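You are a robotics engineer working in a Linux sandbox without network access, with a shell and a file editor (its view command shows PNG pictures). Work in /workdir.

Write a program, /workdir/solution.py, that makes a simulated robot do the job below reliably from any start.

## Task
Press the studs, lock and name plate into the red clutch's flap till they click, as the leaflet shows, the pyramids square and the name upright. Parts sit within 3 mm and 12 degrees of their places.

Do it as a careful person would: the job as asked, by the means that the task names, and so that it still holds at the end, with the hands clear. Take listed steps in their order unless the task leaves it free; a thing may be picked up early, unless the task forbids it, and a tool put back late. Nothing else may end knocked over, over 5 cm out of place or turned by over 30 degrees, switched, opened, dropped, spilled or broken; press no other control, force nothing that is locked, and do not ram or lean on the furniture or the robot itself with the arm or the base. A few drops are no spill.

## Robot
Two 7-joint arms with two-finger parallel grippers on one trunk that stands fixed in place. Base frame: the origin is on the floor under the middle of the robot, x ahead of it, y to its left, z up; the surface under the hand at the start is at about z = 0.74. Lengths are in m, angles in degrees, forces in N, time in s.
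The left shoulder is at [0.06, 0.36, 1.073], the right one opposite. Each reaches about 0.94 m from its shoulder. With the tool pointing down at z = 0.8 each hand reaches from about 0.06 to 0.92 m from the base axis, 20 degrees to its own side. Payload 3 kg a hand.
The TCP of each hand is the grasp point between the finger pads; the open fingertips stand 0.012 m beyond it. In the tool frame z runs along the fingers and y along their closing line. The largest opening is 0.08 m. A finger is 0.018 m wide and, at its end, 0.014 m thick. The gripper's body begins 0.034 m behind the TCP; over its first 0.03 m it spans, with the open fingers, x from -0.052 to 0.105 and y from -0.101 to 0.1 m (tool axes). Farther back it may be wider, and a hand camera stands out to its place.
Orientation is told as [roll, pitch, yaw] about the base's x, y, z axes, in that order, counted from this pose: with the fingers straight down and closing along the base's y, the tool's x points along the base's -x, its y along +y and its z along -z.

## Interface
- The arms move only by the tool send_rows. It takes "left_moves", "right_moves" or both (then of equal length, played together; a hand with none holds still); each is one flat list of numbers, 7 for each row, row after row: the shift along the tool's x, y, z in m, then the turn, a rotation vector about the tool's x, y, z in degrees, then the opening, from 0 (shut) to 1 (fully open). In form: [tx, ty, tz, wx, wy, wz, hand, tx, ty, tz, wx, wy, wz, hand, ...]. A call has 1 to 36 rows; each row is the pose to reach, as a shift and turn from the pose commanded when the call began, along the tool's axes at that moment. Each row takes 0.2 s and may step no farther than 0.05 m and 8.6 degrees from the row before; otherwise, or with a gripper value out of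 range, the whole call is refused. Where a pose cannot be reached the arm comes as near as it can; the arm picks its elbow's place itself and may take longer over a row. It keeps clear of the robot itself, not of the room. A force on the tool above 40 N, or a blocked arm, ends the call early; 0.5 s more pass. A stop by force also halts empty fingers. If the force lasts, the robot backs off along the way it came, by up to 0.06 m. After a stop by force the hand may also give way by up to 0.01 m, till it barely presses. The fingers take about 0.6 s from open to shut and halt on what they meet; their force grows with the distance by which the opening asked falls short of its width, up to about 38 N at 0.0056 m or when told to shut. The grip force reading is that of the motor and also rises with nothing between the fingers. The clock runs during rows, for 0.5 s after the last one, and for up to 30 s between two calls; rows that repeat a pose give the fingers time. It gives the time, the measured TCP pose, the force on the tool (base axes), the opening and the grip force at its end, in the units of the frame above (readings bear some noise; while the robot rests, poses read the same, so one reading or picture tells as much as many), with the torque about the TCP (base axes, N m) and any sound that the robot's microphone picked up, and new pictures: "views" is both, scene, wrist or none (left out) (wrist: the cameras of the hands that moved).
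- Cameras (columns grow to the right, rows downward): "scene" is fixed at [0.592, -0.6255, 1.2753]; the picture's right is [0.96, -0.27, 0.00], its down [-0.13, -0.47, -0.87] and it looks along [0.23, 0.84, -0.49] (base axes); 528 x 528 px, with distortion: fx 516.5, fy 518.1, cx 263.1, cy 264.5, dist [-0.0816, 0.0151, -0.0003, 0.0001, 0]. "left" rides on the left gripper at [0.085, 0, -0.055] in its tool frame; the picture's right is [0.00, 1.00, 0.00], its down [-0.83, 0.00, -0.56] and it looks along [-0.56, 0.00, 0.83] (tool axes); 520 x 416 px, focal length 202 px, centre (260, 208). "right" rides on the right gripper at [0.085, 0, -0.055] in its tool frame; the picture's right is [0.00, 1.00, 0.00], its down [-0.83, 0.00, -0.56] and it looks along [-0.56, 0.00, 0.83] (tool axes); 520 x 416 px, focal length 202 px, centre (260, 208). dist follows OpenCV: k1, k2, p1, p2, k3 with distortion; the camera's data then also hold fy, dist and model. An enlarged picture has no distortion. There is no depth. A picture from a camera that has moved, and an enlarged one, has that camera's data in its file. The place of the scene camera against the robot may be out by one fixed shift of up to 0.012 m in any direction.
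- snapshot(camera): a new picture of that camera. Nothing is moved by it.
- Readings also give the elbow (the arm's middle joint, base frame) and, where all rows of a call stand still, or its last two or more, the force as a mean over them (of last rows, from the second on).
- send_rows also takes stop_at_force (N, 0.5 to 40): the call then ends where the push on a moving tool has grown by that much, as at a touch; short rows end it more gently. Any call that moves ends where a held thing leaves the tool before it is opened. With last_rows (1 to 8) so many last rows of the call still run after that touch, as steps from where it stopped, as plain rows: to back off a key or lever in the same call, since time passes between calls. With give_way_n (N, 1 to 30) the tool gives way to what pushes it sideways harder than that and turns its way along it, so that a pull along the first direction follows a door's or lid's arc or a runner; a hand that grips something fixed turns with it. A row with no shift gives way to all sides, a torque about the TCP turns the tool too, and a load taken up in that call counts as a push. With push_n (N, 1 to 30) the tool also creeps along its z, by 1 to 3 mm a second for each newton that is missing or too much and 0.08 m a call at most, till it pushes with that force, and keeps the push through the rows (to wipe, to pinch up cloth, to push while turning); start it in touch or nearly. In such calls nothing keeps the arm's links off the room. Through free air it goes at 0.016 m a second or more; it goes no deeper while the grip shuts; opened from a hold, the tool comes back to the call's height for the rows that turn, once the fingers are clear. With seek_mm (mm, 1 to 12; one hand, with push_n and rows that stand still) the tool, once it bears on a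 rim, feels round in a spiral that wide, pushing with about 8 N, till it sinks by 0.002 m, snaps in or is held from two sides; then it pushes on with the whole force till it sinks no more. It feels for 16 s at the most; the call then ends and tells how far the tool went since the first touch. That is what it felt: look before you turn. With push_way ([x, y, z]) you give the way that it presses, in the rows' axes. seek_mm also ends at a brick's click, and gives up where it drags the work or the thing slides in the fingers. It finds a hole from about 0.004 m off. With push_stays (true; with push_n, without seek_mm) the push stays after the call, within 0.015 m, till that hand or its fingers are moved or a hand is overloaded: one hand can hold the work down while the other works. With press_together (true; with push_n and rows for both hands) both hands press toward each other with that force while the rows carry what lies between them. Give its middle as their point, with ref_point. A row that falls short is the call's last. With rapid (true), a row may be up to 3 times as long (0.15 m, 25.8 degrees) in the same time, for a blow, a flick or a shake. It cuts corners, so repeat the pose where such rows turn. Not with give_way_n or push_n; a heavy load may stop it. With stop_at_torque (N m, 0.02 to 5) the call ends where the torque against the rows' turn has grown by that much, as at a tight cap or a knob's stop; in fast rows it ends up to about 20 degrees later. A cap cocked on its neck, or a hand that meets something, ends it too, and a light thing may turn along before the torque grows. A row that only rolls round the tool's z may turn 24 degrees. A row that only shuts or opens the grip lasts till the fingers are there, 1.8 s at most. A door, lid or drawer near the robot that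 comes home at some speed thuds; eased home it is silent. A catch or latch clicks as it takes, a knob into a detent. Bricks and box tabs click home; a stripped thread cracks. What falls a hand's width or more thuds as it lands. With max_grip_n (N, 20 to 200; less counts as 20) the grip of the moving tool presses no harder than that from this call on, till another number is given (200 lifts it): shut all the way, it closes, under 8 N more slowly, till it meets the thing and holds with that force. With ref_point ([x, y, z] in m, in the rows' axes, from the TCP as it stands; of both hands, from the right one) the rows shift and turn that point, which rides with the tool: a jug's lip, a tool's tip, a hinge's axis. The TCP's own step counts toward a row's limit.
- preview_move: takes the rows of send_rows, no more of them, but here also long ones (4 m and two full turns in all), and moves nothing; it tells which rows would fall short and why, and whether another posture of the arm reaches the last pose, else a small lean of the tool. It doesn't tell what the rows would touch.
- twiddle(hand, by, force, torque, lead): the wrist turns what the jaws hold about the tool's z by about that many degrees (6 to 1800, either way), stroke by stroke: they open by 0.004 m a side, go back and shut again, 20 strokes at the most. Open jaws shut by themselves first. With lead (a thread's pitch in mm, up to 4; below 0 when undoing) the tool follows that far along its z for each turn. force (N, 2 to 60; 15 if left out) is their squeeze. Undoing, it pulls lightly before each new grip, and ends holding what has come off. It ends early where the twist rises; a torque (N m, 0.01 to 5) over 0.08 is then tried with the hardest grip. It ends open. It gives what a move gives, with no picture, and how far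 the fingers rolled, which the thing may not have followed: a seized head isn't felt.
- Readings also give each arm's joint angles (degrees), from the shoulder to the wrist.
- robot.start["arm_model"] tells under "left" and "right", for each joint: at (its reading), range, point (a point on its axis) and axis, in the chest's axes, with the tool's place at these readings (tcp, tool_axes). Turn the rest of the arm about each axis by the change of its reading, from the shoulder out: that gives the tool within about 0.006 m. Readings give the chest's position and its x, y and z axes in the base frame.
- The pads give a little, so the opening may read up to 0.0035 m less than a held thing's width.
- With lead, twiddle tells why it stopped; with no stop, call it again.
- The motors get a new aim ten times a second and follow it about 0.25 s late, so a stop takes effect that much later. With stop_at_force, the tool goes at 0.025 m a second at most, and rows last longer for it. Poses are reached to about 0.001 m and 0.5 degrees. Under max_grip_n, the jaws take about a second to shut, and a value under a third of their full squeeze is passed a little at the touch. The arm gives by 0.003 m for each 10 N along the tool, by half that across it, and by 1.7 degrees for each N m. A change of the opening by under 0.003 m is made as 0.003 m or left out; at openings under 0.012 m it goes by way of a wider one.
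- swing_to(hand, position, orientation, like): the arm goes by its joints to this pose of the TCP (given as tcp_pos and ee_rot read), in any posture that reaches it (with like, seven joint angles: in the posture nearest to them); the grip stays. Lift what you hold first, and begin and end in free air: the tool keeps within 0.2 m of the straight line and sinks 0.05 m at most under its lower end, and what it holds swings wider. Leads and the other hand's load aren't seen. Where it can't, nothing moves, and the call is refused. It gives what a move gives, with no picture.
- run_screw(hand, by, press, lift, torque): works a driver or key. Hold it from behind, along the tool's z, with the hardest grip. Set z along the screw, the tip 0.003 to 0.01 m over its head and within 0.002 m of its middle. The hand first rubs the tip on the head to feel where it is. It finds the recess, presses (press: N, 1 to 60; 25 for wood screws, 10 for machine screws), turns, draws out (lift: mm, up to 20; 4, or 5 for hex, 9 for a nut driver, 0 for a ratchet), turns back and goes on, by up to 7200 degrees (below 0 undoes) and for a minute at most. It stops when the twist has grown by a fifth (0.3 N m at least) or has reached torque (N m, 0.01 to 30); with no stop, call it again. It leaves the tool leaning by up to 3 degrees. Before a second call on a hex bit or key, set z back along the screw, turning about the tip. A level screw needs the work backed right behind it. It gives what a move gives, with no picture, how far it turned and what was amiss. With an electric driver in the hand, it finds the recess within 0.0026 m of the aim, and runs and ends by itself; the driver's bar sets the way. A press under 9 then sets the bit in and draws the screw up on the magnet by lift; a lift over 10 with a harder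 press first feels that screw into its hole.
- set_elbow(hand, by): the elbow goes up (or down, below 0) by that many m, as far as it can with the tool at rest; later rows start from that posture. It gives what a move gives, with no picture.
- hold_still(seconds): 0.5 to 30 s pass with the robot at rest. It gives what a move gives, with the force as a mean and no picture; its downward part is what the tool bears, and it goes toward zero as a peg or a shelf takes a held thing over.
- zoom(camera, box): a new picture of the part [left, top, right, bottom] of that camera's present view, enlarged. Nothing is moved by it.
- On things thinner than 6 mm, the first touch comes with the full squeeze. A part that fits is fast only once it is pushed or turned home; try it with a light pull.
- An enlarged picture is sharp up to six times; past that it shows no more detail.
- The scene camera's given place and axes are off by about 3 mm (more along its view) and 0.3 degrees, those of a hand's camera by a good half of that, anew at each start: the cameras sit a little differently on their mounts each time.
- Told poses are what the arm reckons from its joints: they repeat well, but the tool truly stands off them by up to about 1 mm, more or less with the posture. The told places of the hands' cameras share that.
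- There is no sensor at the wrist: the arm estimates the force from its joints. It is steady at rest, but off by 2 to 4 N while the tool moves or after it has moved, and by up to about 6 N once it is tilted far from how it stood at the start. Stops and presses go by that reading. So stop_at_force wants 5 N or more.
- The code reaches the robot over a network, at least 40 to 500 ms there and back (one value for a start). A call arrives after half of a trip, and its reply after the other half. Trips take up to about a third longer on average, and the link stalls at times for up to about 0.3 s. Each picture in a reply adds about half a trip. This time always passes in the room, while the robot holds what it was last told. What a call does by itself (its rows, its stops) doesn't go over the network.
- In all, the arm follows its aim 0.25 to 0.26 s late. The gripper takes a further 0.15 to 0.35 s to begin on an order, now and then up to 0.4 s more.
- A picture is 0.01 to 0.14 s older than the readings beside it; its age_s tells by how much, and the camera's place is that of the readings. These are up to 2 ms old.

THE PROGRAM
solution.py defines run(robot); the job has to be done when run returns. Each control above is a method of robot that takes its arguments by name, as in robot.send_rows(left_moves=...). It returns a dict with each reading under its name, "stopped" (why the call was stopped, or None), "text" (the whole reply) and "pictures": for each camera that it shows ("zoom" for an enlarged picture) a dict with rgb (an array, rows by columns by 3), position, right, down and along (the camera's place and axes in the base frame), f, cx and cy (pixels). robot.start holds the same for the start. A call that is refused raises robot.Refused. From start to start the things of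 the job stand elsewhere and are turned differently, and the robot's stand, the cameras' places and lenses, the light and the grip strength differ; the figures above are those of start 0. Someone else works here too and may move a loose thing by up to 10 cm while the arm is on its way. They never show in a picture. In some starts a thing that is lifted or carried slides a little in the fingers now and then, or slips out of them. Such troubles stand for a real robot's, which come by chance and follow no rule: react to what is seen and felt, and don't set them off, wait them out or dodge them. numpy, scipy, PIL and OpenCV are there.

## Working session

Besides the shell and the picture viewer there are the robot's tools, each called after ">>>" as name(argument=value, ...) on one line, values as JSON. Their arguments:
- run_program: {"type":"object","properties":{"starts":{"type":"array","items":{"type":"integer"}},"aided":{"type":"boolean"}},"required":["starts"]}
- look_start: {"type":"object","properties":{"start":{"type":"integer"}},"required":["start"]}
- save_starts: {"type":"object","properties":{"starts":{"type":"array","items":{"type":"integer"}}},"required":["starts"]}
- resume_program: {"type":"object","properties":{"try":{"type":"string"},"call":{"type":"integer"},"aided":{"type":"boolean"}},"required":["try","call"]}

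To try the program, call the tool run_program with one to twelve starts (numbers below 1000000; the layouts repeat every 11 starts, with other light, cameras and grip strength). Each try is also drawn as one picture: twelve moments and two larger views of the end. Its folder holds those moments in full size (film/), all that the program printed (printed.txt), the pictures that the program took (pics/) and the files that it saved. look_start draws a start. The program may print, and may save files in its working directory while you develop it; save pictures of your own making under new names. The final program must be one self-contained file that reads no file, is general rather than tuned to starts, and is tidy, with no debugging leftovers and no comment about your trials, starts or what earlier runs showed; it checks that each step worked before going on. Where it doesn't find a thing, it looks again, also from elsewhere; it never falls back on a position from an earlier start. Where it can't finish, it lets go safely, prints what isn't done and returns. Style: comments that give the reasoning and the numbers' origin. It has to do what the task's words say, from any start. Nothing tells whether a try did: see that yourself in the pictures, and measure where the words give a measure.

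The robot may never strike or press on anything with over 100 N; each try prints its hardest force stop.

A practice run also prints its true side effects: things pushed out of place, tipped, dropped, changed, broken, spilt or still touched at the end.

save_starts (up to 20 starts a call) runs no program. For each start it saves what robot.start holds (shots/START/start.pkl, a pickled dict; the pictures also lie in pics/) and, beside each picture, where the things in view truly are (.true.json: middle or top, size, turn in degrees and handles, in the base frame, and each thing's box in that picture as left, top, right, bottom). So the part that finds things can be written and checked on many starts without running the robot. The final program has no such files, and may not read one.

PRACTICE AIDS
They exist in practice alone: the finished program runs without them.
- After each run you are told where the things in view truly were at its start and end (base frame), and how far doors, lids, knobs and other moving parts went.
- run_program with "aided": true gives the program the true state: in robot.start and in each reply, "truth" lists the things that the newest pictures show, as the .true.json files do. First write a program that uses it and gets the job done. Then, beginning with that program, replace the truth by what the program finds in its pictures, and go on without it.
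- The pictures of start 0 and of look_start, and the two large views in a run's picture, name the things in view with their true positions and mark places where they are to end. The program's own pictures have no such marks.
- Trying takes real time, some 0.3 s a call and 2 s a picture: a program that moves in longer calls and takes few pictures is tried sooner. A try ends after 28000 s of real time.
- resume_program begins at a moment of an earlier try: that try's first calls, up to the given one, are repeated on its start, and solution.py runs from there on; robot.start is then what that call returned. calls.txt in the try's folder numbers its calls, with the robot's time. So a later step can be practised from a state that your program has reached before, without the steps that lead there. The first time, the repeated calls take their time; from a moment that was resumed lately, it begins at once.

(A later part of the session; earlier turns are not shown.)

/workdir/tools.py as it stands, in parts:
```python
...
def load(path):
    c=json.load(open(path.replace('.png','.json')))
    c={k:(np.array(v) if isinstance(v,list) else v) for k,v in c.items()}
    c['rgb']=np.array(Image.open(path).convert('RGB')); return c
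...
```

>>> run_program(starts=[0,1,2,6,13,17,18,19,20,21], aided=true)

```text
start 0: the program ran to its end; ended at 394 s after 178 calls; force stops 0; side effects: none; picture: runs/028_start0/film.png
truly, at the start (base frame, m): pyramid stud middle [0.771, 0.426, 0.767], turned -90.0 degrees; pyramid stud middle [0.771, 0.38, 0.767], turned -90.0 degrees; pyramid stud middle [0.771, 0.334, 0.767], turned -90.0 degrees; pyramid stud middle [0.771, 0.288, 0.767], turned -90.0 degrees; dome stud middle [0.771, -0.044, 0.767], turned -90.0 degrees; dome stud middle [0.771, -0.09, 0.767], turned -90.0 degrees; dome stud middle [0.771, -0.136, 0.767], turned -90.0 degrees; dome stud middle [0.771, -0.182, 0.767], turned -90.0 degrees; cone stud middle [0.851, 0.393, 0.768], turned -90.0 degrees; cone stud middle [0.851, 0.347, 0.768], turned -90.0 degrees; cone stud middle [0.851, 0.301, 0.768], turned -90.0 degrees; turn lock middle [0.851, -0.067, 0.77], turned -90.0 degrees; name plate middle [0.851, -0.153, 0.764], turned -90.0 degrees; box clutch middle [0.786, 0.122, 0.771], turned -90.0 degrees; clutch board middle [0.826, 0.122, 0.752], turned -90.0 degrees
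truly, at the end (base frame, m): pyramid stud middle [0.771, 0.426, 0.767], turned -90.0 degrees; pyramid stud middle [0.771, 0.38, 0.767], turned -90.0 degrees; pyramid stud middle [0.771, 0.334, 0.767], turned -90.0 degrees; pyramid stud middle [0.771, 0.288, 0.767], turned -90.0 degrees; dome stud middle [0.771, -0.044, 0.767], turned -90.0 degrees; dome stud middle [0.771, -0.09, 0.767], turned -90.0 degrees; dome stud middle [0.771, -0.136, 0.767], turned -90.0 degrees; dome stud middle [0.771, -0.182, 0.767], turned -90.0 degrees; cone stud middle [0.794, 0.186, 0.794], turned -119.0 degrees; cone stud middle [0.793, 0.122, 0.794], turned -125.0 degrees; cone stud middle [0.793, 0.059, 0.794], turned -117.0 degrees; turn lock middle [0.851, -0.067, 0.77], turned -90.0 degrees; name plate middle [0.851, -0.153, 0.764], turned -90.0 degrees
Trying again, as the part slipped out of the left hand.
Trying again, as the part slipped out of the left hand.
Trying again, as the part slipped out of the left hand.
Not done: 1 x name plate, 1 x turn lock, 4 x dome stud, 4 x pyramid stud.

start 1: the program ran to its end; ended at 519 s after 231 calls; force stops 0; side effects: none; picture: runs/028_start1/film.png
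truly, at the start (base frame, m): pyramid stud middle [0.771, 0.426, 0.767], turned -90.0 degrees; pyramid stud middle [0.771, 0.38, 0.767], turned -90.0 degrees; pyramid stud middle [0.771, 0.334, 0.767], turned -90.0 degrees; pyramid stud middle [0.771, 0.288, 0.767], turned -90.0 degrees; dome stud middle [0.771, -0.044, 0.767], turned -90.0 degrees; dome stud middle [0.771, -0.09, 0.767], turned -90.0 degrees; dome stud middle [0.771, -0.136, 0.767], turned -90.0 degrees; dome stud middle [0.771, -0.182, 0.767], turned -90.0 degrees; cone stud middle [0.851, 0.393, 0.768], turned -90.0 degrees; cone stud middle [0.851, 0.347, 0.768], turned -90.0 degrees; cone stud middle [0.851, 0.301, 0.768], turned -90.0 degrees; turn lock middle [0.851, -0.067, 0.77], turned -90.0 degrees; name plate middle [0.851, -0.153, 0.764], turned -90.0 degrees; box clutch middle [0.786, 0.122, 0.771], turned -90.0 degrees
truly, at the end (base frame, m): pyramid stud middle [0.771, 0.426, 0.767], turned -90.0 degrees; pyramid stud middle [0.771, 0.38, 0.767], turned -90.0 degrees; pyramid stud middle [0.771, 0.334, 0.767], turned -90.0 degrees; pyramid stud middle [0.771, 0.288, 0.767], turned -90.0 degrees; dome stud middle [0.771, -0.044, 0.767], turned -90.0 degrees; dome stud middle [0.771, -0.09, 0.767], turned -90.0 degrees; dome stud middle [0.771, -0.136, 0.767], turned -90.0 degrees; dome stud middle [0.771, -0.182, 0.767], turned -90.0 degrees; cone stud middle [0.851, 0.393, 0.768], turned -90.0 degrees; cone stud middle [0.851, 0.347, 0.768], turned -90.0 degrees; cone stud middle [0.851, 0.301, 0.768], turned -90.0 degrees; turn lock middle [0.792, -0.003, 0.761], turned -104.0 degrees; name plate middle [0.825, 0.122, 0.79], turned -90.0 degrees
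truly, parts that move: parcel scale switch turns from -7 (shut) to 7 (open) degrees: -7 at the start, -7 to -7 on the way, -7 at the end
Trying again, as the part slipped out of the right hand.
Trying again, as the part slipped out of the right hand.
The fingers can't get at the turn lock at [ 0.8 -0.   0.8].
FAILED not every turn lock has clicked home
Not done: 3 x cone stud, 1 x turn lock, 4 x dome stud, 4 x pyramid stud.

start 2: the program ran to its end; ended at 488 s after 273 calls; force stops 0; side effects: none; picture: runs/028_start2/film.png
truly, at the start (base frame, m): pyramid stud middle [0.771, 0.326, 0.767], turned -90.0 degrees; pyramid stud middle [0.771, 0.28, 0.767], turned -90.0 degrees; pyramid stud middle [0.771, 0.234, 0.767], turned -90.0 degrees; pyramid stud middle [0.771, 0.188, 0.767], turned -90.0 degrees; dome stud middle [0.771, -0.144, 0.767], turned -90.0 degrees; dome stud middle [0.771, -0.19, 0.767], turned -90.0 degrees; dome stud middle [0.771, -0.236, 0.767], turned -90.0 degrees; dome stud middle [0.771, -0.282, 0.767], turned -90.0 degrees; cone stud middle [0.851, 0.293, 0.768], turned -90.0 degrees; cone stud middle [0.851, 0.247, 0.768], turned -90.0 degrees; cone stud middle [0.851, 0.201, 0.768], turned -90.0 degrees; turn lock middle [0.851, -0.167, 0.77], turned -90.0 degrees; name plate middle [0.851, -0.253, 0.764], turned -90.0 degrees
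truly, at the end (base frame, m): pyramid stud middle [0.771, 0.326, 0.767], turned -90.0 degrees; pyramid stud middle [0.771, 0.28, 0.767], turned -90.0 degrees; pyramid stud middle [0.771, 0.234, 0.767], turned -90.0 degrees; pyramid stud middle [0.771, 0.188, 0.767], turned -90.0 degrees; dome stud middle [0.823, -0.025, 0.793], turned -84.0 degrees; dome stud middle [0.76, 0.069, 0.793], turned 141.0 degrees; dome stud middle [0.761, -0.025, 0.793], turned 10.0 degrees; dome stud middle [0.822, 0.069, 0.793], turned 51.0 degrees; cone stud middle [0.851, 0.293, 0.768], turned -90.0 degrees; cone stud middle [0.851, 0.247, 0.768], turned -90.0 degrees; cone stud middle [0.851, 0.201, 0.768], turned -90.0 degrees; turn lock middle [0.851, -0.167, 0.77], turned -90.0 degrees; name plate middle [0.851, -0.253, 0.764], turned -90.0 degrees
Trying again, as the part slipped out of the right hand.
Trying again, as the part slipped out of the right hand.
Trying again, as the part slipped out of the right hand.
Trying again, as the part slipped out of the right hand.
Not done: 3 x cone stud, 1 x name plate, 1 x turn lock, 4 x pyramid stud.

start 6: the program ran to its end; ended at 620 s after 296 calls; force stops 0; side effects: none; picture: runs/028_start6/film.png
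truly, at the start (base frame, m): pyramid stud middle [0.771, 0.426, 0.767], turned -90.0 degrees; pyramid stud middle [0.771, 0.38, 0.767], turned -90.0 degrees; pyramid stud middle [0.771, 0.334, 0.767], turned -90.0 degrees; pyramid stud middle [0.771, 0.288, 0.767], turned -90.0 degrees; dome stud middle [0.771, -0.044, 0.767], turned -90.0 degrees; dome stud middle [0.771, -0.09, 0.767], turned -90.0 degrees; dome stud middle [0.771, -0.136, 0.767], turned -90.0 degrees; dome stud middle [0.771, -0.182, 0.767], turned -90.0 degrees; cone stud middle [0.851, 0.393, 0.768], turned -90.0 degrees; cone stud middle [0.851, 0.347, 0.768], turned -90.0 degrees; cone stud middle [0.851, 0.301, 0.768], turned -90.0 degrees; turn lock middle [0.851, -0.067, 0.77], turned -90.0 degrees; name plate middle [0.851, -0.153, 0.764], turned -90.0 degrees
truly, at the end (base frame, m): pyramid stud middle [0.771, 0.426, 0.767], turned -90.0 degrees; pyramid stud middle [0.771, 0.288, 0.767], turned -90.0 degrees; dome stud middle [0.826, 0.169, 0.793], turned 149.0 degrees; dome stud middle [0.764, 0.075, 0.793], turned -79.0 degrees; dome stud middle [0.764, 0.169, 0.793], turned -40.0 degrees; dome stud middle [0.826, 0.075, 0.793], turned -77.0 degrees; cone stud middle [0.851, 0.301, 0.768], turned -90.0 degrees; turn lock middle [0.851, -0.067, 0.77], turned -90.0 degrees; name plate middle [0.851, -0.153, 0.764], turned -90.0 degrees
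truly, parts that move: parcel scale switch turns from -7 (shut) to 7 (open) degrees: -7 at the start, -7 to -7 on the way, -7 at the end
Trying again, as the part slipped out of the right hand.
Trying again, as the part slipped out of the left hand.
Trying again, as the part slipped out of the left hand.
Trying again, as the dome stud did not click.
Trying again, as the part slipped out of the right hand.
Not done: 3 x cone stud, 1 x name plate, 1 x turn lock, 4 x pyramid stud.

start 13: the program ran to its end; ended at 302 s after 144 calls; force stops 0; side effects: none; picture: runs/028_start13/film.png
truly, at the start (base frame, m): pyramid stud middle [0.771, 0.326, 0.767], turned -90.0 degrees; pyramid stud middle [0.771, 0.28, 0.767], turned -90.0 degrees; pyramid stud middle [0.771, 0.234, 0.767], turned -90.0 degrees; pyramid stud middle [0.771, 0.188, 0.767], turned -90.0 degrees; dome stud middle [0.771, -0.144, 0.767], turned -90.0 degrees; dome stud middle [0.771, -0.19, 0.767], turned -90.0 degrees; dome stud middle [0.771, -0.236, 0.767], turned -90.0 degrees; dome stud middle [0.771, -0.282, 0.767], turned -90.0 degrees; cone stud middle [0.851, 0.293, 0.768], turned -90.0 degrees; cone stud middle [0.851, 0.247, 0.768], turned -90.0 degrees; cone stud middle [0.851, 0.201, 0.768], turned -90.0 degrees; turn lock middle [0.851, -0.167, 0.77], turned -90.0 degrees; name plate middle [0.851, -0.253, 0.764], turned -90.0 degrees; box clutch middle [0.786, 0.022, 0.771], turned -90.0 degrees
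truly, at the end (base frame, m): pyramid stud middle [0.771, 0.326, 0.767], turned -90.0 degrees; pyramid stud middle [0.771, 0.28, 0.767], turned -90.0 degrees; pyramid stud middle [0.771, 0.234, 0.767], turned -90.0 degrees; pyramid stud middle [0.771, 0.188, 0.767], turned -90.0 degrees; dome stud middle [0.771, -0.144, 0.767], turned -90.0 degrees; dome stud middle [0.771, -0.19, 0.767], turned -90.0 degrees; dome stud middle [0.771, -0.236, 0.767], turned -90.0 degrees; dome stud middle [0.771, -0.282, 0.767], turned -90.0 degrees; cone stud middle [0.851, 0.293, 0.768], turned -90.0 degrees; cone stud middle [0.851, 0.247, 0.768], turned -90.0 degrees; cone stud middle [0.851, 0.201, 0.768], turned -90.0 degrees; turn lock middle [0.763, 0.022, 0.796], turned 90.0 degrees; name plate middle [0.825, 0.022, 0.79], turned -90.0 degrees
Trying again, as the part slipped out of the right hand.
Trying again, as the part slipped out of the right hand.
Not done: 3 x cone stud, 4 x dome stud, 4 x pyramid stud.

start 17: the program ran to its end; ended at 303 s after 143 calls; force stops 0; side effects: none; picture: runs/028_start17/film.png
truly, at the start (base frame, m): pyramid stud middle [0.771, 0.426, 0.767], turned -90.0 degrees; pyramid stud middle [0.771, 0.38, 0.767], turned -90.0 degrees; pyramid stud middle [0.771, 0.334, 0.767], turned -90.0 degrees; pyramid stud middle [0.771, 0.288, 0.767], turned -90.0 degrees; dome stud middle [0.771, -0.044, 0.767], turned -90.0 degrees; dome stud middle [0.771, -0.09, 0.767], turned -90.0 degrees; dome stud middle [0.771, -0.136, 0.767], turned -90.0 degrees; dome stud middle [0.771, -0.182, 0.767], turned -90.0 degrees; cone stud middle [0.851, 0.393, 0.768], turned -90.0 degrees; cone stud middle [0.851, 0.347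, 0.768], turned -90.0 degrees; cone stud middle [0.851, 0.301, 0.768], turned -90.0 degrees; turn lock middle [0.851, -0.067, 0.77], turned -90.0 degrees; name plate middle [0.851, -0.153, 0.764], turned -90.0 degrees
truly, at the end (base frame, m): pyramid stud middle [0.771, 0.426, 0.767], turned -90.0 degrees; pyramid stud middle [0.771, 0.38, 0.767], turned -90.0 degrees; pyramid stud middle [0.771, 0.288, 0.767], turned -90.0 degrees; dome stud middle [0.771, -0.044, 0.767], turned -90.0 degrees; dome stud middle [0.771, -0.09, 0.767], turned -90.0 degrees; dome stud middle [0.771, -0.136, 0.767], turned -90.0 degrees; dome stud middle [0.771, -0.182, 0.767], turned -90.0 degrees; cone stud middle [0.851, 0.393, 0.768], turned -90.0 degrees; cone stud middle [0.851, 0.347, 0.768], turned -90.0 degrees; cone stud middle [0.851, 0.301, 0.768], turned -90.0 degrees; turn lock middle [0.763, 0.122, 0.796], turned -90.0 degrees; name plate middle [0.825, 0.122, 0.79], turned -90.0 degrees; parcel scale switch middle [0.75, -0.604, 0.945], turned to -7.0 degrees (shut -7.0, open 7.0)
truly, parts that move: parcel scale switch turns from -7 (shut) to 7 (open) degrees: -7 at the start, -7 to -7 on the way, -7 at the end
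Trying again, as the part slipped out of the right hand.
Trying again, as the part slipped out of the right hand.
Trying again, as the fingers met something on the way to the turn lock.
Not done: 3 x cone stud, 4 x dome stud, 4 x pyramid stud.

start 18: the program ran to its end; ended at 870 s after 508 calls; force stops 0; side effects: none; picture: runs/028_start18/film.png
truly, at the start (base frame, m): pyramid stud middle [0.771, 0.326, 0.767], turned -90.0 degrees; pyramid stud middle [0.771, 0.28, 0.767], turned -90.0 degrees; pyramid stud middle [0.771, 0.234, 0.767], turned -90.0 degrees; pyramid stud middle [0.771, 0.188, 0.767], turned -90.0 degrees; dome stud middle [0.771, -0.144, 0.767], turned -90.0 degrees; dome stud middle [0.771, -0.19, 0.767], turned -90.0 degrees; dome stud middle [0.771, -0.236, 0.767], turned -90.0 degrees; dome stud middle [0.771, -0.282, 0.767], turned -90.0 degrees; cone stud middle [0.851, 0.293, 0.768], turned -90.0 degrees; cone stud middle [0.851, 0.247, 0.768], turned -90.0 degrees; cone stud middle [0.851, 0.201, 0.768], turned -90.0 degrees; turn lock middle [0.851, -0.167, 0.77], turned -90.0 degrees; name plate middle [0.851, -0.253, 0.764], turned -90.0 degrees; box clutch middle [0.786, 0.022, 0.771], turned -90.0 degrees; clutch board middle [0.826, 0.022, 0.752], turned -90.0 degrees
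truly, at the end (base frame, m): pyramid stud middle [0.771, 0.326, 0.767], turned -90.0 degrees; pyramid stud middle [0.771, 0.28, 0.767], turned -90.0 degrees; pyramid stud middle [0.771, 0.234, 0.767], turned -90.0 degrees; pyramid stud middle [0.771, 0.188, 0.767], turned -90.0 degrees; dome stud middle [0.771, -0.144, 0.767], turned -90.0 degrees; dome stud middle [0.772, -0.191, 0.767], turned -90.0 degrees; dome stud middle [0.763, 0.069, 0.793], turned -154.0 degrees; dome stud middle [0.771, -0.282, 0.767], turned -90.0 degrees; cone stud middle [0.851, 0.293, 0.768], turned -90.0 degrees; cone stud middle [0.851, 0.247, 0.768], turned -90.0 degrees; cone stud middle [0.851, 0.201, 0.768], turned -90.0 degrees; turn lock middle [0.851, -0.167, 0.77], turned -90.0 degrees; name plate middle [0.851, -0.253, 0.764], turned -90.0 degrees; parcel scale switch middle [0.75, -0.704, 0.945], turned to -7.0 degrees (shut -7.0, open 7.0)
truly, parts that move: parcel scale switch turns from -7 (shut) to 7 (open) degrees: -7 at the start, -7 to -7 on the way, -7 at the end
Trying again, as the part slipped out of the right hand.
Trying again, as the right hand does not get to [ 0.8 -0.3  0.8].
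Trying again, as the right hand does not get to [ 0.8 -0.3  0.8].
Trying again, as the right hand does not get to [ 0.8 -0.3  0.8].
Trying again, as the right hand does not get to [ 0.8 -0.3  0.8].
Trying again, as the right hand does not get to [ 0.8 -0.3  0.8].
Trying again, as the right hand does not get to [ 0.8 -0.3  0.8].
Trying again, as the right hand does not get to [ 0.8 -0.3  0.8].
Trying again, as the right hand does not get to [ 0.8 -0.3  0.8].
Trying again, as the right hand does not get to [ 0.8 -0.3  0.8].
Trying again, as the right hand does not get to [ 0.8 -0.3  0.8].
Trying again, as the right hand does not get to [ 0.8 -0.3  0.8].
Trying again, as the right hand does not get to [ 0.8 -0.3  0.8].
Trying again, as the right hand does not get to [ 0.8 -0.3  0.8].
Trying again, as the right hand does not get to [ 0.8 -0.3  0.8].
Trying again, as the right hand does not get to [ 0.8 -0.3  0.8].
Trying again, as the right hand does not get to [ 0.8 -0.3  0.8].
Trying again, as the right hand does not get to [ 0.8 -0.3  0.8].
Trying again, as the right hand does not get to [ 0.8 -0.3  0.8].
Trying again, as the right hand does not get to [ 0.8 -0.3  0.8].
Trying again, as the right hand does not get to [ 0.8 -0.3  0.8].
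Trying again, as the right hand does not get to [ 0.8 -0.3  0.8].
Trying again, as the right hand does not get to [ 0.8 -0.3  0.8].
Trying again, as the right hand does not get to [ 0.8 -0.3  0.8].
Trying again, as the right hand does not get to [ 0.8 -0.3  0.8].
Trying again, as the right hand does not get to [ 0.8 -0.3  0.8].
Trying again, as the right hand does not get to [ 0.8 -0.3  0.8].
FAILED not every dome stud has clicked home
Not done: 3 x cone stud, 1 x name plate, 1 x turn lock, 3 x dome stud, 4 x pyramid stud.

start 19: the program ran to its end; ended at 450 s after 252 calls; force stops 0; side effects: none; picture: runs/028_start19/film.png
truly, at the start (base frame, m): pyramid stud middle [0.771, 0.326, 0.767], turned -90.0 degrees; pyramid stud middle [0.771, 0.28, 0.767], turned -90.0 degrees; pyramid stud middle [0.771, 0.234, 0.767], turned -90.0 degrees; pyramid stud middle [0.771, 0.188, 0.767], turned -90.0 degrees; dome stud middle [0.771, -0.144, 0.767], turned -90.0 degrees; dome stud middle [0.771, -0.19, 0.767], turned -90.0 degrees; dome stud middle [0.771, -0.236, 0.767], turned -90.0 degrees; dome stud middle [0.771, -0.282, 0.767], turned -90.0 degrees; cone stud middle [0.851, 0.293, 0.768], turned -90.0 degrees; cone stud middle [0.851, 0.247, 0.768], turned -90.0 degrees; cone stud middle [0.851, 0.201, 0.768], turned -90.0 degrees; turn lock middle [0.851, -0.167, 0.77], turned -90.0 degrees; name plate middle [0.851, -0.253, 0.764], turned -90.0 degrees; box clutch middle [0.786, 0.022, 0.771], turned -90.0 degrees
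truly, at the end (base frame, m): pyramid stud middle [0.824, 0.103, 0.793], turned 179.0 degrees; pyramid stud middle [0.762, -0.057, 0.793], turned -180.0 degrees; dome stud middle [0.771, -0.144, 0.767], turned -90.0 degrees; cone stud middle [0.851, 0.293, 0.768], turned -90.0 degrees; cone stud middle [0.851, 0.247, 0.768], turned -90.0 degrees; cone stud middle [0.851, 0.201, 0.768], turned -90.0 degrees
truly, parts that move: parcel scale switch turns from -7 (shut) to 7 (open) degrees: -7 at the start, -7 to -7 on the way, -7 at the end
Trying again, as the part slipped out of the left hand.
Trying again, as the part slipped out of the left hand.
Trying again, as the part slipped out of the left hand.
Trying again, as the part slipped out of the left hand.
Not done: 3 x cone stud, 1 x name plate, 1 x turn lock, 4 x dome stud.

start 20: the program ran to its end; ended at 396 s after 214 calls; force stops 1, the hardest at 40 N; side effects: none; picture: runs/028_start20/film.png
truly, at the start (base frame, m): pyramid stud middle [0.771, 0.326, 0.767], turned -90.0 degrees; pyramid stud middle [0.771, 0.28, 0.767], turned -90.0 degrees; pyramid stud middle [0.771, 0.234, 0.767], turned -90.0 degrees; pyramid stud middle [0.771, 0.188, 0.767], turned -90.0 degrees; dome stud middle [0.771, -0.144, 0.767], turned -90.0 degrees; dome stud middle [0.771, -0.19, 0.767], turned -90.0 degrees; dome stud middle [0.771, -0.236, 0.767], turned -90.0 degrees; dome stud middle [0.771, -0.282, 0.767], turned -90.0 degrees; cone stud middle [0.851, 0.293, 0.768], turned -90.0 degrees; cone stud middle [0.851, 0.247, 0.768], turned -90.0 degrees; cone stud middle [0.851, 0.201, 0.768], turned -90.0 degrees; turn lock middle [0.851, -0.167, 0.77], turned -90.0 degrees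; name plate middle [0.851, -0.253, 0.764], turned -90.0 degrees; box clutch middle [0.786, 0.022, 0.771], turned -90.0 degrees
truly, at the end (base frame, m): pyramid stud middle [0.771, 0.326, 0.767], turned -90.0 degrees; pyramid stud middle [0.771, 0.28, 0.767], turned -90.0 degrees; pyramid stud middle [0.771, 0.234, 0.767], turned -90.0 degrees; pyramid stud middle [0.771, 0.188, 0.767], turned -90.0 degrees; dome stud middle [0.771, -0.144, 0.767], turned -90.0 degrees; dome stud middle [0.771, -0.19, 0.767], turned -90.0 degrees; dome stud middle [0.771, -0.236, 0.767], turned -90.0 degrees; dome stud middle [0.771, -0.282, 0.767], turned -90.0 degrees; cone stud middle [0.793, 0.085, 0.794], turned -96.0 degrees; cone stud middle [0.793, 0.022, 0.794], turned -105.0 degrees; cone stud middle [0.793, -0.042, 0.794], turned -104.0 degrees; turn lock middle [0.851, -0.167, 0.77], turned -90.0 degrees; name plate middle [0.851, -0.253, 0.764], turned -90.0 degrees; parcel scale switch middle [0.75, -0.704, 0.945], turned to -7.0 degrees (shut -7.0, open 7.0)
truly, parts that move: parcel scale switch turns from -7 (shut) to 7 (open) degrees: -7 at the start, -7 to -7 on the way, -7 at the end
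Trying again, as the part slipped out of the left hand.
Trying again, as the cone stud did not click.
Trying again, as the part slipped out of the left hand.
Trying again, as the part slipped out of the left hand.
Not done: 1 x name plate, 1 x turn lock, 4 x dome stud, 4 x pyramid stud.

start 21: the program ran to its end; ended at 636 s after 259 calls; force stops 0; side effects: none; picture: runs/028_start21/film.png
truly, at the start (base frame, m): pyramid stud middle [0.771, 0.326, 0.767], turned -90.0 degrees; pyramid stud middle [0.771, 0.28, 0.767], turned -90.0 degrees; pyramid stud middle [0.771, 0.234, 0.767], turned -90.0 degrees; pyramid stud middle [0.771, 0.188, 0.767], turned -90.0 degrees; dome stud middle [0.771, -0.144, 0.767], turned -90.0 degrees; dome stud middle [0.771, -0.19, 0.767], turned -90.0 degrees; dome stud middle [0.771, -0.236, 0.767], turned -90.0 degrees; dome stud middle [0.771, -0.282, 0.767], turned -90.0 degrees; cone stud middle [0.851, 0.293, 0.768], turned -90.0 degrees; cone stud middle [0.851, 0.247, 0.768], turned -90.0 degrees; cone stud middle [0.851, 0.201, 0.768], turned -90.0 degrees; turn lock middle [0.851, -0.167, 0.77], turned -90.0 degrees; name plate middle [0.851, -0.253, 0.764], turned -90.0 degrees
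truly, at the end (base frame, m): pyramid stud middle [0.771, 0.326, 0.767], turned -90.0 degrees; pyramid stud middle [0.771, 0.28, 0.767], turned -90.0 degrees; dome stud middle [0.771, -0.144, 0.767], turned -90.0 degrees; dome stud middle [0.771, -0.19, 0.767], turned -90.0 degrees; dome stud middle [0.771, -0.236, 0.767], turned -90.0 degrees; dome stud middle [0.771, -0.282, 0.767], turned -90.0 degrees; cone stud middle [0.851, 0.293, 0.768], turned -90.0 degrees; cone stud middle [0.851, 0.247, 0.768], turned -90.0 degrees; turn lock middle [0.763, 0.022, 0.796], turned -90.0 degrees
truly, parts that move: parcel scale switch turns from -7 (shut) to 7 (open) degrees: -7 at the start, -7 to -7 on the way, -7 at the end
Trying again, as the part slipped out of the right hand.
Trying again, as the part slipped out of the right hand.
Trying again, as the fingers met something on the way to the turn lock.
Trying again, as the fingers met something on the way to the turn lock.
Trying again, as the fingers met something on the way to the turn lock.
Trying again, as the fingers met something on the way to the turn lock.
Trying again, as the fingers met something on the way to the turn lock.
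Trying again, as the fingers met something on the way to the turn lock.
Not done: 3 x cone stud, 4 x dome stud, 4 x pyramid stud.
```

```bash
cd /workdir; cat > lg.sh <<'E'
#!/bin/bash
# lg.sh run from to [pattern]
awk -v a=$2 -v b=$3 '{match($0,/\[[0-9]+\]/); n=substr($0,RSTART+1,RLENGTH-2)+0; if(n>=a&&n<=b)print}' /workdir/runs/$1/log.txt | grep -v " side" | grep -E "${4:-.}" | sed -E 's/point=\[[^]]*\]//; s/ F=.*//; s/kind=//; s/ +/ /g' | cut -c1-${W:-210}
E
chmod +x lg.sh; W=330 ./lg.sh 028_start18 62 125; echo; ./lg.sh 028_start1 100 240 "LEG|lying|gripped|laid|trouble|DROP"
```

```text
[63] 108.8 touch at=[ 0.1 -0.1 3.9] stopped=True
[64] 110.1 touch2 at=[ 0. -0.1 3.7] stopped=True
[65] 112.4 press moved=[ 0.1 0.2 -3.5] click=True
[67] 115.0 LEG dome stud hand=right out=1.18 grip=[ 2.3 0.2 15.9] off=20.0 play=8.0 tilt=20.0 give=25 to=[-31. -47.] cost=6.0
 [69] 120.6 ['right hand out of reach, approached as far as the arm can: row 4 (row 4: joint 5, 6 at its end (1 is at the shoulder); short by 0.013 m and 1.0 degrees)']
 [70] 121.4 ['right hand out of reach, approached as far as the arm can: row 1 (row 1: joint 5, 6 at its end (1 is at the shoulder); short by 0.012 m and 1.0 degrees)']
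 [71] 122.2 ['right hand out of reach, approached as far as the arm can: row 1 (row 1: joint 5, 6 at its end (1 is at the shoulder); short by 0.025 m and 1.0 degrees)']
[71] 122.2 trouble what=the right hand does not get to [ 0.8 -0.3 0.8]
[75] 128.2 flap flap=[794.1 22.7 791. ]/-0.1 holes=14 TRUE-flap=[ 0.9 -0.7 -1. ] yaw -90.0
[78] 133.5 search dome stud points=[[ 770.6 -282.2 771. ]]
[80] 134.7 top dome stud points=[[ 770.8 -282.2 771. ]]
[86] 140.5 lying dome stud part=[ 770.8 -282.6 764.4]/48.0 tilt=0.0 fit=0.51 TRUE-part=[ 0.2 0.6 -0.4] yaw -90.0 tilt 0
[86] 140.5 LEG dome stud hand=right out=-1.78 grip=[ 1.8 -1.5 15.9] off=20.0 play=8.0 tilt=20.0 give=25 to=[-31. -47.] cost=6.0
 [87] 149.9 ['right hand out of reach, approached as far as the arm can: row 3 (row 3: joint 5, 6 at its end (1 is at the shoulder); short by 0.023 m and 3.0 degrees)']
 [88] 150.8 ['right hand out of reach, approached as far as the arm can: row 1 (row 1: joint 5, 6 at its end (1 is at the shoulder); short by 0.028 m and 3.0 degrees)']
 [89] 151.6 ['right hand out of reach, approached as far as the arm can: row 1 (row 1: joint 5, 6 at its end (1 is at the shoulder); short by 0.026 m and 3.0 degrees)']
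[89] 151.6 trouble what=the right hand does not get to [ 0.8 -0.3 0.8]
[92] 157.3 flap flap=[794. 22.8 790.9]/-0.0 holes=14 TRUE-flap=[ 1. -0.8 -0.9] yaw -90.0
[95] 162.7 search dome stud points=[[ 681. -485.5 746. ] [ 770.5 -282.2 771. ]]
[97] 163.9 top dome stud points=[[ 770.8 -282.3 771. ]]
[103] 169.5 lying dome stud part=[ 770.5 -282.3 764.4]/-156.0 tilt=0.0 fit=0.52 TRUE-part=[ 0.5 0.3 -0.4] yaw -90.0 tilt 0
[103] 169.5 LEG dome stud hand=right out=2.24 grip=[-2.2 0.8 15.9] off=20.0 play=8.0 tilt=20.0 give=25 to=[-31. -47.] cost=6.0
 [104] 179.1 ['right hand out of reach, approached as far as the arm can: row 3 (row 3: joint 5, 6 at its end (1 is at the shoulder); short by 0.023 m and 3.0 degrees)']
 [105] 179.9 ['right hand out of reach, approached as far as the arm can: row 1 (row 1: joint 5, 6 at its end (1 is at the shoulder); short by 0.028 m and 3.0 degrees)']
 [106] 180.7 ['right hand out of reach, approached as far as the arm can: row 1 (row 1: joint 5, 6 at its end (1 is at the shoulder); short by 0.026 m and 3.0 degrees)']
[106] 180.7 trouble what=the right hand does not get to [ 0.8 -0.3 0.8]
[109] 186.4 flap flap=[793.7 22.7 790.8]/-0.0 holes=14 TRUE-flap=[ 1.3 -0.7 -0.8] yaw -90.0
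[112] 191.6 search dome stud points=[[ 770.8 -281.8 771. ]]
[114] 192.8 top dome stud points=[[ 770.9 -282.2 771. ]]
[120] 198.6 lying dome stud part=[ 770.5 -282.2 764.8]/156.0 tilt=0.0 fit=0.51 TRUE-part=[ 0.5 0.2 -0.8] yaw -90.0 tilt 0
[120] 198.6 LEG dome stud hand=right out=0.28 grip=[-2. -1.2 15.9] off=20.0 play=8.0 tilt=20.0 give=25 to=[-31. -47.] cost=6.0
 [121] 208.8 ['right hand out of reach, approached as far as the arm can: row 3 (row 3: joint 5, 6 at its end (1 is at the shoulder); short by 0.022 m and 3.0 degrees)']
 [122] 209.6 ['right hand out of reach, approached as far as the arm can: row 1 (row 1: joint 5, 6 at its end (1 is at the shoulder); short by 0.028 m and 3.0 degrees)']
 [123] 210.4 ['right hand out of reach, approached as far as the arm can: row 1 (row 1: joint 5, 6 at its end (1 is at the shoulder); short by 0.026 m and 3.0 degrees)']
[123] 210.4 trouble what=the right hand does not get to [ 0.8 -0.3 0.8]

[110] 220.9 lying name plate part=[586.8 125.9 745.1]/45.8 tilt=179.31 fit=2.81 TRUE-part=[ 0.2 -0.9 -0.6] yaw 136.0 tilt 180
[110] 220.9 LEG name plate hand=left out=68.68 grip=[-2.9 -0.1 -6.8] off=0.0 play=8.0 tilt=52.0 give=0 to=None cost=11.99
[115] 244.6 gripped name plate part=[586.3 126.4 745.1]/45.4 opening=50.7 width=52.1 TRUE-part=[-0.3 -0.4 0.4] yaw 135.0 tilt 180
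[118] 252.0 laid at=[ 0.2 -0.2 0.7] stopped=True
[130] 264.5 lying name plate part=[587.5 126.2 745. ]/46.3 tilt=178.93 fit=2.83 TRUE-part=[-0.6 -0.2 -0.5] yaw 136.0 tilt 180
[130] 264.5 LEG name plate hand=left out=248.53 grip=[-3.8 -0.1 -9.3] off=52.0 play=8.0 tilt=-32.0 give=0 to=None cost=12.15
[135] 293.4 gripped name plate part=[587.4 126.4 745. ]/46.2 opening=51.0 width=52.2 TRUE-part=[-0.4 -0.4 -0.5] yaw 136.0 tilt 180
[138] 304.3 laid at=[0.1 0. 0.5] stopped=True
[150] 319.0 lying name plate part=[586.1 124.8 748.3]/-133.8 tilt=88.84 fit=1.57 TRUE-part=[-0.5 -1.1 -0.3] yaw -44.0 tilt 90
[150] 319.0 LEG name plate hand=left out=69.83 grip=[-5.9 -0.1 8. ] off=20.0 play=8.0 tilt=-26.0 give=0 to=None cost=2.91
[155] 342.2 gripped name plate part=[585.8 124.8 748.3]/-133.8 opening=51.0 width=52.1 TRUE-part=[-0.2 -1.1 -0.3] yaw -44.0 tilt 90
[158] 349.3 laid at=[0.6 0.1 0.3] stopped=True
[170] 363.7 lying name plate part=[585.6 123.7 744.8]/46.7 tilt=39.16 fit=2.48 TRUE-part=[-0.8 -1. 0.6] yaw -44.0 tilt 38
[170] 363.7 LEG name plate hand=left out=249.72 grip=[ 2. 0.1 11.3] off=32.0 play=8.0 tilt=50.0 give=0 to=None cost=4.29
[175] 391.3 gripped name plate part=[584.8 123.4 744.8]/46.2 opening=51.0 width=52.3 TRUE-part=[ 1. -0.7 0.6] yaw -44.0 tilt 38
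[178] 402.1 laid at=[-0. -0. 0.5] stopped=True
[190] 414.4 lying name plate part=[585.7 123.9 744.5]/-134.1 tilt=39.2 fit=2.47 TRUE-part=[ 0. -0.2 0.8] yaw 136.0 tilt 38
[190] 414.4 LEG name plate hand=left out=251.07 grip=[ 1.4 0. 15.9] off=19.2 play=8.0 tilt=20.0 give=0 to=[31. 0.] cost=8.66
[195] 442.1 gripped name plate part=[585.8 124.2 744.5]/-134.3 opening=50.7 width=52.0 TRUE-part=[-0. -1.5 0.8] yaw 136.0 tilt 38
[203] 460.0 LEG turn lock hand=right out=20.47 grip=[-0.2 0. 16.2] off=26.0 play=8.0 tilt=26.0 give=0 to=[-31. 0.] cost=10.97
[209] 471.4 gripped turn lock part=[851.5 -67.1 763.9]/-0.4 opening=40.6 width=42.0 TRUE-part=[-0.5 0.1 0.1] yaw -90.0 tilt 0
[212] 475.2 DROP turn lock f=0.3 at=[820.9 -6.8 835.8]
[214] 478.0 trouble what=the part slipped out of the right hand
[230] 499.6 lying turn lock part=[797.1 -4.3 764.4]/166.3 tilt=126.11 fit=2.07 TRUE-part=[-0.8 0.3 -0.2] yaw -104.0 tilt 127
```

```bash
cd /workdir && W=260 ./lg.sh 028_start20 30 100 "LEG|lying|gripped|laid|trouble|DROP|touch|press|seek|give|take|\['"; echo; ./lg.sh 028_start21 60 200 "LEG|lying|gripped|laid|trouble|DROP|take"; echo; ./lg.sh 028_start17 60 200 "LEG|lying|gripped|laid|trouble|DROP|take"
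```

```text
[31] 62.3 DROP cone stud f=0.15 at=[847.7 248.9 836.5]
[33] 64.9 trouble what=the part slipped out of the left hand
[47] 80.1 lying cone stud part=[793. 255.4 757.1]/-3.3 tilt=44.07 fit=0.99 TRUE-part=[ 0.6 -1.1 -0.6] yaw -84.0 tilt 44
[47] 80.1 LEG cone stud hand=left out=3.12 grip=[-5.2 0.4 7.9] off=0.0 play=8.0 tilt=-2.0 give=0 to=None cost=2.97
[49] 92.3 take cone stud part=[793.1 254.6 757.1]/-3.3 was=[793. 255.4 757.1]/-3.3 fit=0.55 TRUE-part=[ 0.5 -0.3 -0.6] yaw -84.0 tilt 44
[52] 96.1 gripped cone stud part=[793.1 254.6 757.1]/-3.3 opening=12.4 width=14.0 TRUE-part=[ 0.5 -0.3 0.4] yaw -84.0 tilt 44
[55] 103.7 laid at=[-0.3 0.4 0.7] stopped=True
[67] 116.6 lying cone stud part=[582.2 22.3 745. ]/35.3 tilt=44.84 fit=0.94 TRUE-part=[-0.2 -1.7 -0.5] yaw -42.0 tilt 44
[67] 116.6 LEG cone stud hand=right out=0.92 grip=[ 1.6 0. 16.1] off=21.85 play=8.0 tilt=23.0 give=25 to=[0. 0.] cost=7.65
[70] 132.4 take cone stud part=[585.9 24.2 745. ]/35.3 was=[582.2 22.3 745. ]/35.3 fit=1.01 TRUE-part=[-3.9 -3.6 -0.5] yaw -42.0 tilt 44
[73] 137.2 gripped cone stud part=[585.9 24.2 745. ]/35.3 opening=12.4 width=14.0 TRUE-part=[-3.9 -4.6 0.5] yaw -41.0 tilt 44
[76] 142.2 give cone stud part=[793. 22.9 819.9]/0.2 flap=[793.3 24.4 790.1]/0.2 holes=5 held=[-6.9 -0. 13.4] TRUE-part=[-2. -3.9 -3.9] yaw -49.0 tilt 3 TRUE-flap=[ 1.7 -2.4 -0.1] yaw -90.0
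[78] 145.5 touch at=[ 0.5 -0.3 9.7] stopped=True
[79] 147.4 touch2 at=[0.9 0.4 6.1] stopped=True
[80] 155.3 seek at=[3.1 2.2 5.8]
[82] 156.8 give cone stud part=[787.3 22.3 820. ]/0.2 flap=[793.9 24.9 790.4]/0.2 holes=5 held=[-6.9 -0. 13.4] TRUE-part=[-2.3 -3.3 -4. ] yaw -50.0 tilt 2 TRUE-flap=[ 1.1 -1.9 -0.4] yaw -90.0
[84] 159.8 touch at=[0.1 0.7 9.8] stopped=True
[85] 161.1 touch2 at=[-0. 0.6 9.8] stopped=True
 [86] 178.3 ['the right tool went since the first touch: [-0.0025, -0.0075, -0.0048]']
[86] 178.3 seek at=[-2.3 -6.8 4.6]
[87] 181.2 press moved=[ 1.6 2.3 -4.9] click=False
[87] 181.2 trouble what=the cone stud did not click

[61] 144.8 gripped name plate part=[ 815.4 -135.6 757.3]/166.7 opening=51.6 width=53.0 TRUE-part=[ 1.3 -0.3 0.1] yaw 76.0 tilt 38
[64] 156.7 laid at=[0.3 0.9 0.3] stopped=True
[77] 176.7 lying name plate part=[580.2 20.8 745.2]/-13.7 tilt=41.1 fit=2.37 TRUE-part=[1.2 1.2 0.2] yaw -104.0 tilt 38
[77] 176.7 LEG name plate hand=left out=19.03 grip=[ 1.4 0. 15.9] off=21.11 play=8.0 tilt=20.0 give=0 to=[31. 0.] cost=6.36
[79] 197.3 take name plate part=[580.8 21.3 745.2]/-13.2 was=[580.2 20.8 745.2]/-13.7 fit=2.34 TRUE-part=[0.5 0.7 0.2] yaw -104.0 tilt 38
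[82] 202.2 gripped name plate part=[580.8 21.3 745.2]/-13.2 opening=50.8 width=52.0 TRUE-part=[0.5 0.7 0.2] yaw -104.0 tilt 38
[91] 220.0 LEG turn lock hand=right out=13.65 grip=[ 1.4 0. 15.9] off=20.0 play=8.0 tilt=20.0 give=0 to=[-31. 0.] cost=6.61
[94] 227.4 take turn lock part=[ 852.1 -166.9 764. ]/0.5 was=[ 850.9 -166.1 764. ]/0.1 fit=2.97 TRUE-part=[-1.1 -1.1 0. ] yaw -90.0 tilt 0
[97] 232.4 gripped turn lock part=[ 852.1 -166.9 764. ]/0.5 opening=40.8 width=42.0 TRUE-part=[-1.1 -0.1 0. ] yaw -90.0 tilt 0
[99] 236.2 trouble what=the part slipped out of the right hand
[115] 262.1 lying turn lock part=[ 910.1 -126.3 757.6]/-156.2 tilt=117.39 fit=1.47 TRUE-part=[-1.8 -0.5 5.9] yaw -62.0 tilt 127
[115] 262.1 LEG turn lock hand=right out=10.38 grip=[-11.3 -0.3 0.9] off=52.0 play=8.0 tilt=-30.0 give=0 to=None cost=13.63
[117] 280.6 take turn lock part=[ 908.9 -126.3 757.6]/-151.9 was=[ 910.1 -126.3 757.6]/-156.2 fit=2.42 TRUE-part=[-0.6 -0.5 5.9] yaw -62.0 tilt 127
[118] 283.7 trouble what=the fingers met something on the way to the turn lock
[133] 308.7 lying turn lock part=[ 909.9 -126.7 758.8]/-155.9 tilt=119.22 fit=1.71 TRUE-part=[-1.6 -0.1 4.9] yaw -62.0 tilt 127
[133] 308.7 LEG turn lock hand=right out=10.36 grip=[-10.3 -0.4 1.1] off=52.0 play=8.0 tilt=-32.0 give=0 to=None cost=13.44
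[135] 325.1 take turn lock part=[ 909. -126.3 758.8]/-153.1 was=[ 909.9 -126.7 758.8]/-155.9 fit=2.39 TRUE-part=[-0.7 -0.5 4.9] yaw -62.0 tilt 127
[136] 328.6 trouble what=the fingers met something on the way to the turn lock
[151] 353.9 lying turn lock part=[ 909.4 -126.6 758.6]/-153.3 tilt=117.64 fit=1.72 TRUE-part=[-1.1 -0.1 4.9] yaw -62.0 tilt 127
[151] 353.9 LEG turn lock hand=right out=10.37 grip=[-10.3 -1.1 1.3] off=52.0 play=8.0 tilt=-30.0 give=0 to=None cost=13.84
[153] 373.4 take turn lock part=[ 909. -126.4 758.6]/-152.5 was=[ 909.4 -126.6 758.6]/-153.3 fit=2.41 TRUE-part=[-0.7 -0.3 4.9] yaw -62.0 tilt 127
[154] 376.6 trouble what=the fingers met something on the way to the turn lock
[170] 403.1 lying turn lock part=[ 909.7 -126.7 759.2]/-154.6 tilt=118.52 fit=1.66 TRUE-part=[-1.4 -0.1 4.4] yaw -62.0 tilt 127
[170] 403.1 LEG turn lock hand=right out=10.35 grip=[-9. -0.5 0.4] off=41.0 play=8.0 tilt=-32.0 give=0 to=None cost=13.41
[172] 421.2 take turn lock part=[ 908.4 -126.7 759.2]/-152.0 was=[ 909.7 -126.7 759.2]/-154.6 fit=2.66 TRUE-part=[-0.1 -0.2 4.4] yaw -62.0 tilt 127
[173] 424.4 trouble what=the fingers met something on the way to the turn lock
[187] 448.5 lying turn lock part=[ 909.6 -126.6 759.7]/-155.5 tilt=119.04 fit=1.77 TRUE-part=[-1.4 -0.2 4. ] yaw -62.0 tilt 127
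[187] 448.5 LEG turn lock hand=right out=10.37 grip=[-9.5 -0.6 1.6] off=52.0 play=8.0 tilt=-32.0 give=0 to=None cost=13.22
[189] 467.3 take turn lock part=[ 909.1 -126.6 759.7]/-153.5 was=[ 909.6 -126.6 759.7]/-155.5 fit=2.36 TRUE-part=[-0.8 -0.2 4. ] yaw -62.0 tilt 127
[190] 470.2 trouble what=the fingers met something on the way to the turn lock

[61] 117.2 LEG turn lock hand=right out=20.07 grip=[ 0.6 0. 16.1] off=23.0 play=8.0 tilt=23.0 give=0 to=[-31. 0.] cost=7.95
[64] 124.9 take turn lock part=[851.1 -66.4 764.2]/-0.1 was=[850.4 -66.6 764.2]/0.3 fit=3.21 TRUE-part=[-0.1 -0.6 -0.2] yaw -90.0 tilt 0
[67] 129.3 gripped turn lock part=[851.1 -66.4 764.2]/-0.1 opening=40.8 width=42.0 TRUE-part=[-0.1 -0.6 -0.2] yaw -90.0 tilt 0
[70] 133.4 DROP turn lock f=0.22 at=[826.6 -24.1 837.2]
[72] 135.9 trouble what=the part slipped out of the right hand
[89] 159.8 lying turn lock part=[825.9 -23. 757.7]/0.1 tilt=0.0 fit=3.48 TRUE-part=[ 0.1 -1. 0.3] yaw -90.0 tilt 0
[89] 159.8 LEG turn lock hand=right out=123.65 grip=[-0.3 -1.4 11.7] off=32.0 play=4.5 tilt=-32.0 give=0 to=None cost=13.18
[91] 181.8 take turn lock part=[825.8 -24.7 757.7]/-0.3 was=[825.9 -23. 757.7]/0.1 fit=1.41 TRUE-part=[0.2 0.7 0.3] yaw -90.0 tilt 0
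[93] 185.8 trouble what=the fingers met something on the way to the turn lock
[107] 207.4 lying turn lock part=[825.8 -23.3 758.3]/-179.4 tilt=0.0 fit=3.44 TRUE-part=[ 0.2 -0.7 -0.3] yaw -90.0 tilt 0
[107] 207.4 LEG turn lock hand=right out=123.78 grip=[-0.2 -1.1 12. ] off=32.0 play=8.0 tilt=-32.0 give=0 to=None cost=10.82
[109] 231.0 take turn lock part=[825.9 -25.2 758.3]/180.0 was=[825.8 -23.3 758.3]/-179.4 fit=1.48 TRUE-part=[ 0.1 1.2 -0.3] yaw -90.0 tilt 0
[112] 234.8 gripped turn lock part=[825.9 -25.2 758.3]/180.0 opening=23.0 width=29.7 TRUE-part=[ 1.1 2.2 -0.3] yaw -102.0 tilt 2
[115] 242.7 laid at=[-0.5 0.3 0.5] stopped=True
[128] 260.9 lying turn lock part=[581.5 122.3 746.1]/-117.8 tilt=0.0 fit=3.16 TRUE-part=[-0.5 0.7 -0.1] yaw -28.0 tilt 0
[128] 260.9 LEG turn lock hand=left out=86.54 grip=[-1.4 -0. 15.9] off=20.0 play=8.0 tilt=20.0 give=0 to=[-31. 0.] cost=6.51
[130] 279.0 take turn lock part=[581. 122.6 746.1]/-117.9 was=[581.5 122.3 746.1]/-117.8 fit=3.25 TRUE-part=[-0. 0.4 -0.1] yaw -28.0 tilt 0
[133] 283.4 gripped turn lock part=[581. 122.6 746.1]/-117.9 opening=40.8 width=42.0 TRUE-part=[-0. 0.4 -0.1] yaw -28.0 tilt 0
```

```bash
cd /workdir && W=260 ./lg.sh 028_start18 22 69; ls runs/028_start18; head -3 runs/028_start18/calls.txt; python3 - <<'E'
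import pickle
s=pickle.load(open('/workdir/shots/0/start.pkl','rb'))
print(s.keys()); print({k:v for k,v in s['arm_model']['right'].items()})
E
```

```text
[22] 43.7 rails count=13
[22] 43.7 LEG dome stud hand=right out=-0.14 grip=[ 2.3 0.4 15.9] off=20.0 play=8.0 tilt=20.0 give=25 to=[-31. -47.] cost=6.0
[24] 47.0 take dome stud part=[ 770.1 -236.5 764.1]/0.0 was=[ 770.4 -236.6 764.1]/0.0 fit=0.58 TRUE-part=[ 0.9 0.5 -0.1] yaw -90.0 tilt 0
[27] 50.6 gripped dome stud part=[ 770.1 -236.5 764.1]/0.0 opening=13.3 width=15.0 TRUE-part=[ 0.9 0.5 -0.1] yaw -90.0 tilt 0
[30] 54.6 DROP dome stud f=0.25 at=[ 766.8 -180.9 836.6]
[32] 57.0 trouble what=the part slipped out of the right hand
[37] 65.2 flap flap=[794.3 22.5 791.1]/0.1 holes=15 TRUE-flap=[ 0.7 -0.5 -1.1] yaw -90.0
[40] 71.0 search dome stud points=[[ 584.2 62.5 746. ] [ 611. -421.6 746. ] [ 608.3 61.3 746. ] [ 646.8 -419.2 746. ] [ 661. -406.8 746. ] [ 673.4 -401.6 746. ]]
[42] 72.6 search dome stud points=[[ 720.3 -456.3 746. ]]
[44] 75.0 search dome stud points=[[ 477.3 -21.8 746. ] [ 521.8 -490.2 746. ] [ 683.8 -70.4 746. ]]
[46] 77.2 top dome stud points=[[680.2 -74.8 746. ]]
[52] 82.8 lying dome stud part=[681.1 -73.3 745.9]/-95.7 tilt=32.66 fit=0.69 TRUE-part=[ 0. 0.6 -1. ] yaw 170.0 tilt 40
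[52] 82.8 LEG dome stud hand=left out=-34.31 grip=[ 0.7 0.4 16.2] off=15.49 play=8.0 tilt=26.0 give=-25 to=[-31. 47.] cost=11.91
[55] 97.8 take dome stud part=[681.4 -74.2 745.9]/-95.7 was=[681.1 -73.3 745.9]/-95.7 fit=0.53 TRUE-part=[-0.2 1.5 -1. ] yaw 170.0 tilt 40
[58] 101.1 gripped dome stud part=[681.4 -74.2 745.9]/-95.7 opening=12.9 width=15.0 TRUE-part=[ 0.8 1.5 -1. ] yaw 170.0 tilt 42
[61] 105.6 give dome stud part=[761.8 70.7 820.5]/0.1 flap=[794.5 22.4 791. ]/0.1 holes=6 held=[-7.9 0. 13.7] TRUE-part=[ 0.2 0.3 -3.5] yaw -153.0 tilt 9 TRUE-flap=[ 0.5 -0.4 -1. ] yaw -90.0
[63] 108.8 touch at=[ 0.1 -0.1 3.9] stopped=True
[64] 110.1 touch2 at=[ 0. -0.1 3.7] stopped=True
[65] 112.4 press moved=[ 0.1 0.2 -3.5] click=True
[67] 115.0 LEG dome stud hand=right out=1.18 grip=[ 2.3 0.2 15.9] off=20.0 play=8.0 tilt=20.0 give=25 to=[-31. -47.] cost=6.0
 [69] 120.6 ['right hand out of reach, approached as far as the arm can: row 4 (row 4: joint 5, 6 at its end (1 is at the shoulder); short by 0.013 m and 1.0 degrees)']
calls.txt
film
film.png
log.pkl
log.txt
pics
printed.txt
solution.py
1 5.8 s send_rows
2 5.9 s snapshot
3 11.8 s send_rows
dict_keys(['stopped', 'text', 'time', 'left_tcp_pos', 'left_ee_rot', 'left_contact_force', 'left_torque', 'left_opening', 'left_grasp_force', 'left_joint angles', 'left_elbow', 'right_tcp_pos', 'right_ee_rot', 'right_contact_force', 'right_torque', 'right_opening', 'right_grasp_force', 'right_joint angles', 'right_elbow', 'chest position', 'chest axes', 'pictures', 'arm_model'])
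{'at': [22.75, -3.43, 4.49, 118.56, 0.29, 64.9, 27.15], 'range': [[-164.0, 164.0], [-99.0, 99.0], [-164.0, 164.0], [6.0, 174.0], [-164.0, 164.0], [-33.0, 179.0], [-209.0, 119.0]], 'point': [[0.06, -0.36, 0.0], [0.06, -0.36, 0.0], [0.0426, -0.3673, 0.3154], [0.1158, -0.3296, 0.3203], [0.4562, -0.1549, 0.2318], [0.4562, -0.1549, 0.2318], [0.5345, -0.1148, 0.1248]], 'axis': [[0.0, 0.0, 1.0], [-0.3867, 0.9222, 0.0], [-0.0551, -0.0231, 0.9982], [-0.4576, 0.8892, -0.0047], [0.8058, 0.4124, -0.425], [-0.4556, 0.8902, 0.0], [-0.0008, -0.0004, -1.0]], 'slides': [False, False, False, False, False, False, False], 'tcp': [0.5344, -0.1149, 0.0248], 'tool_axes': [[-1.0, 0.0007, 0.0008], [0.0007, 1.0, -0.0004], [-0.0008, -0.0004, -1.0]]}
```

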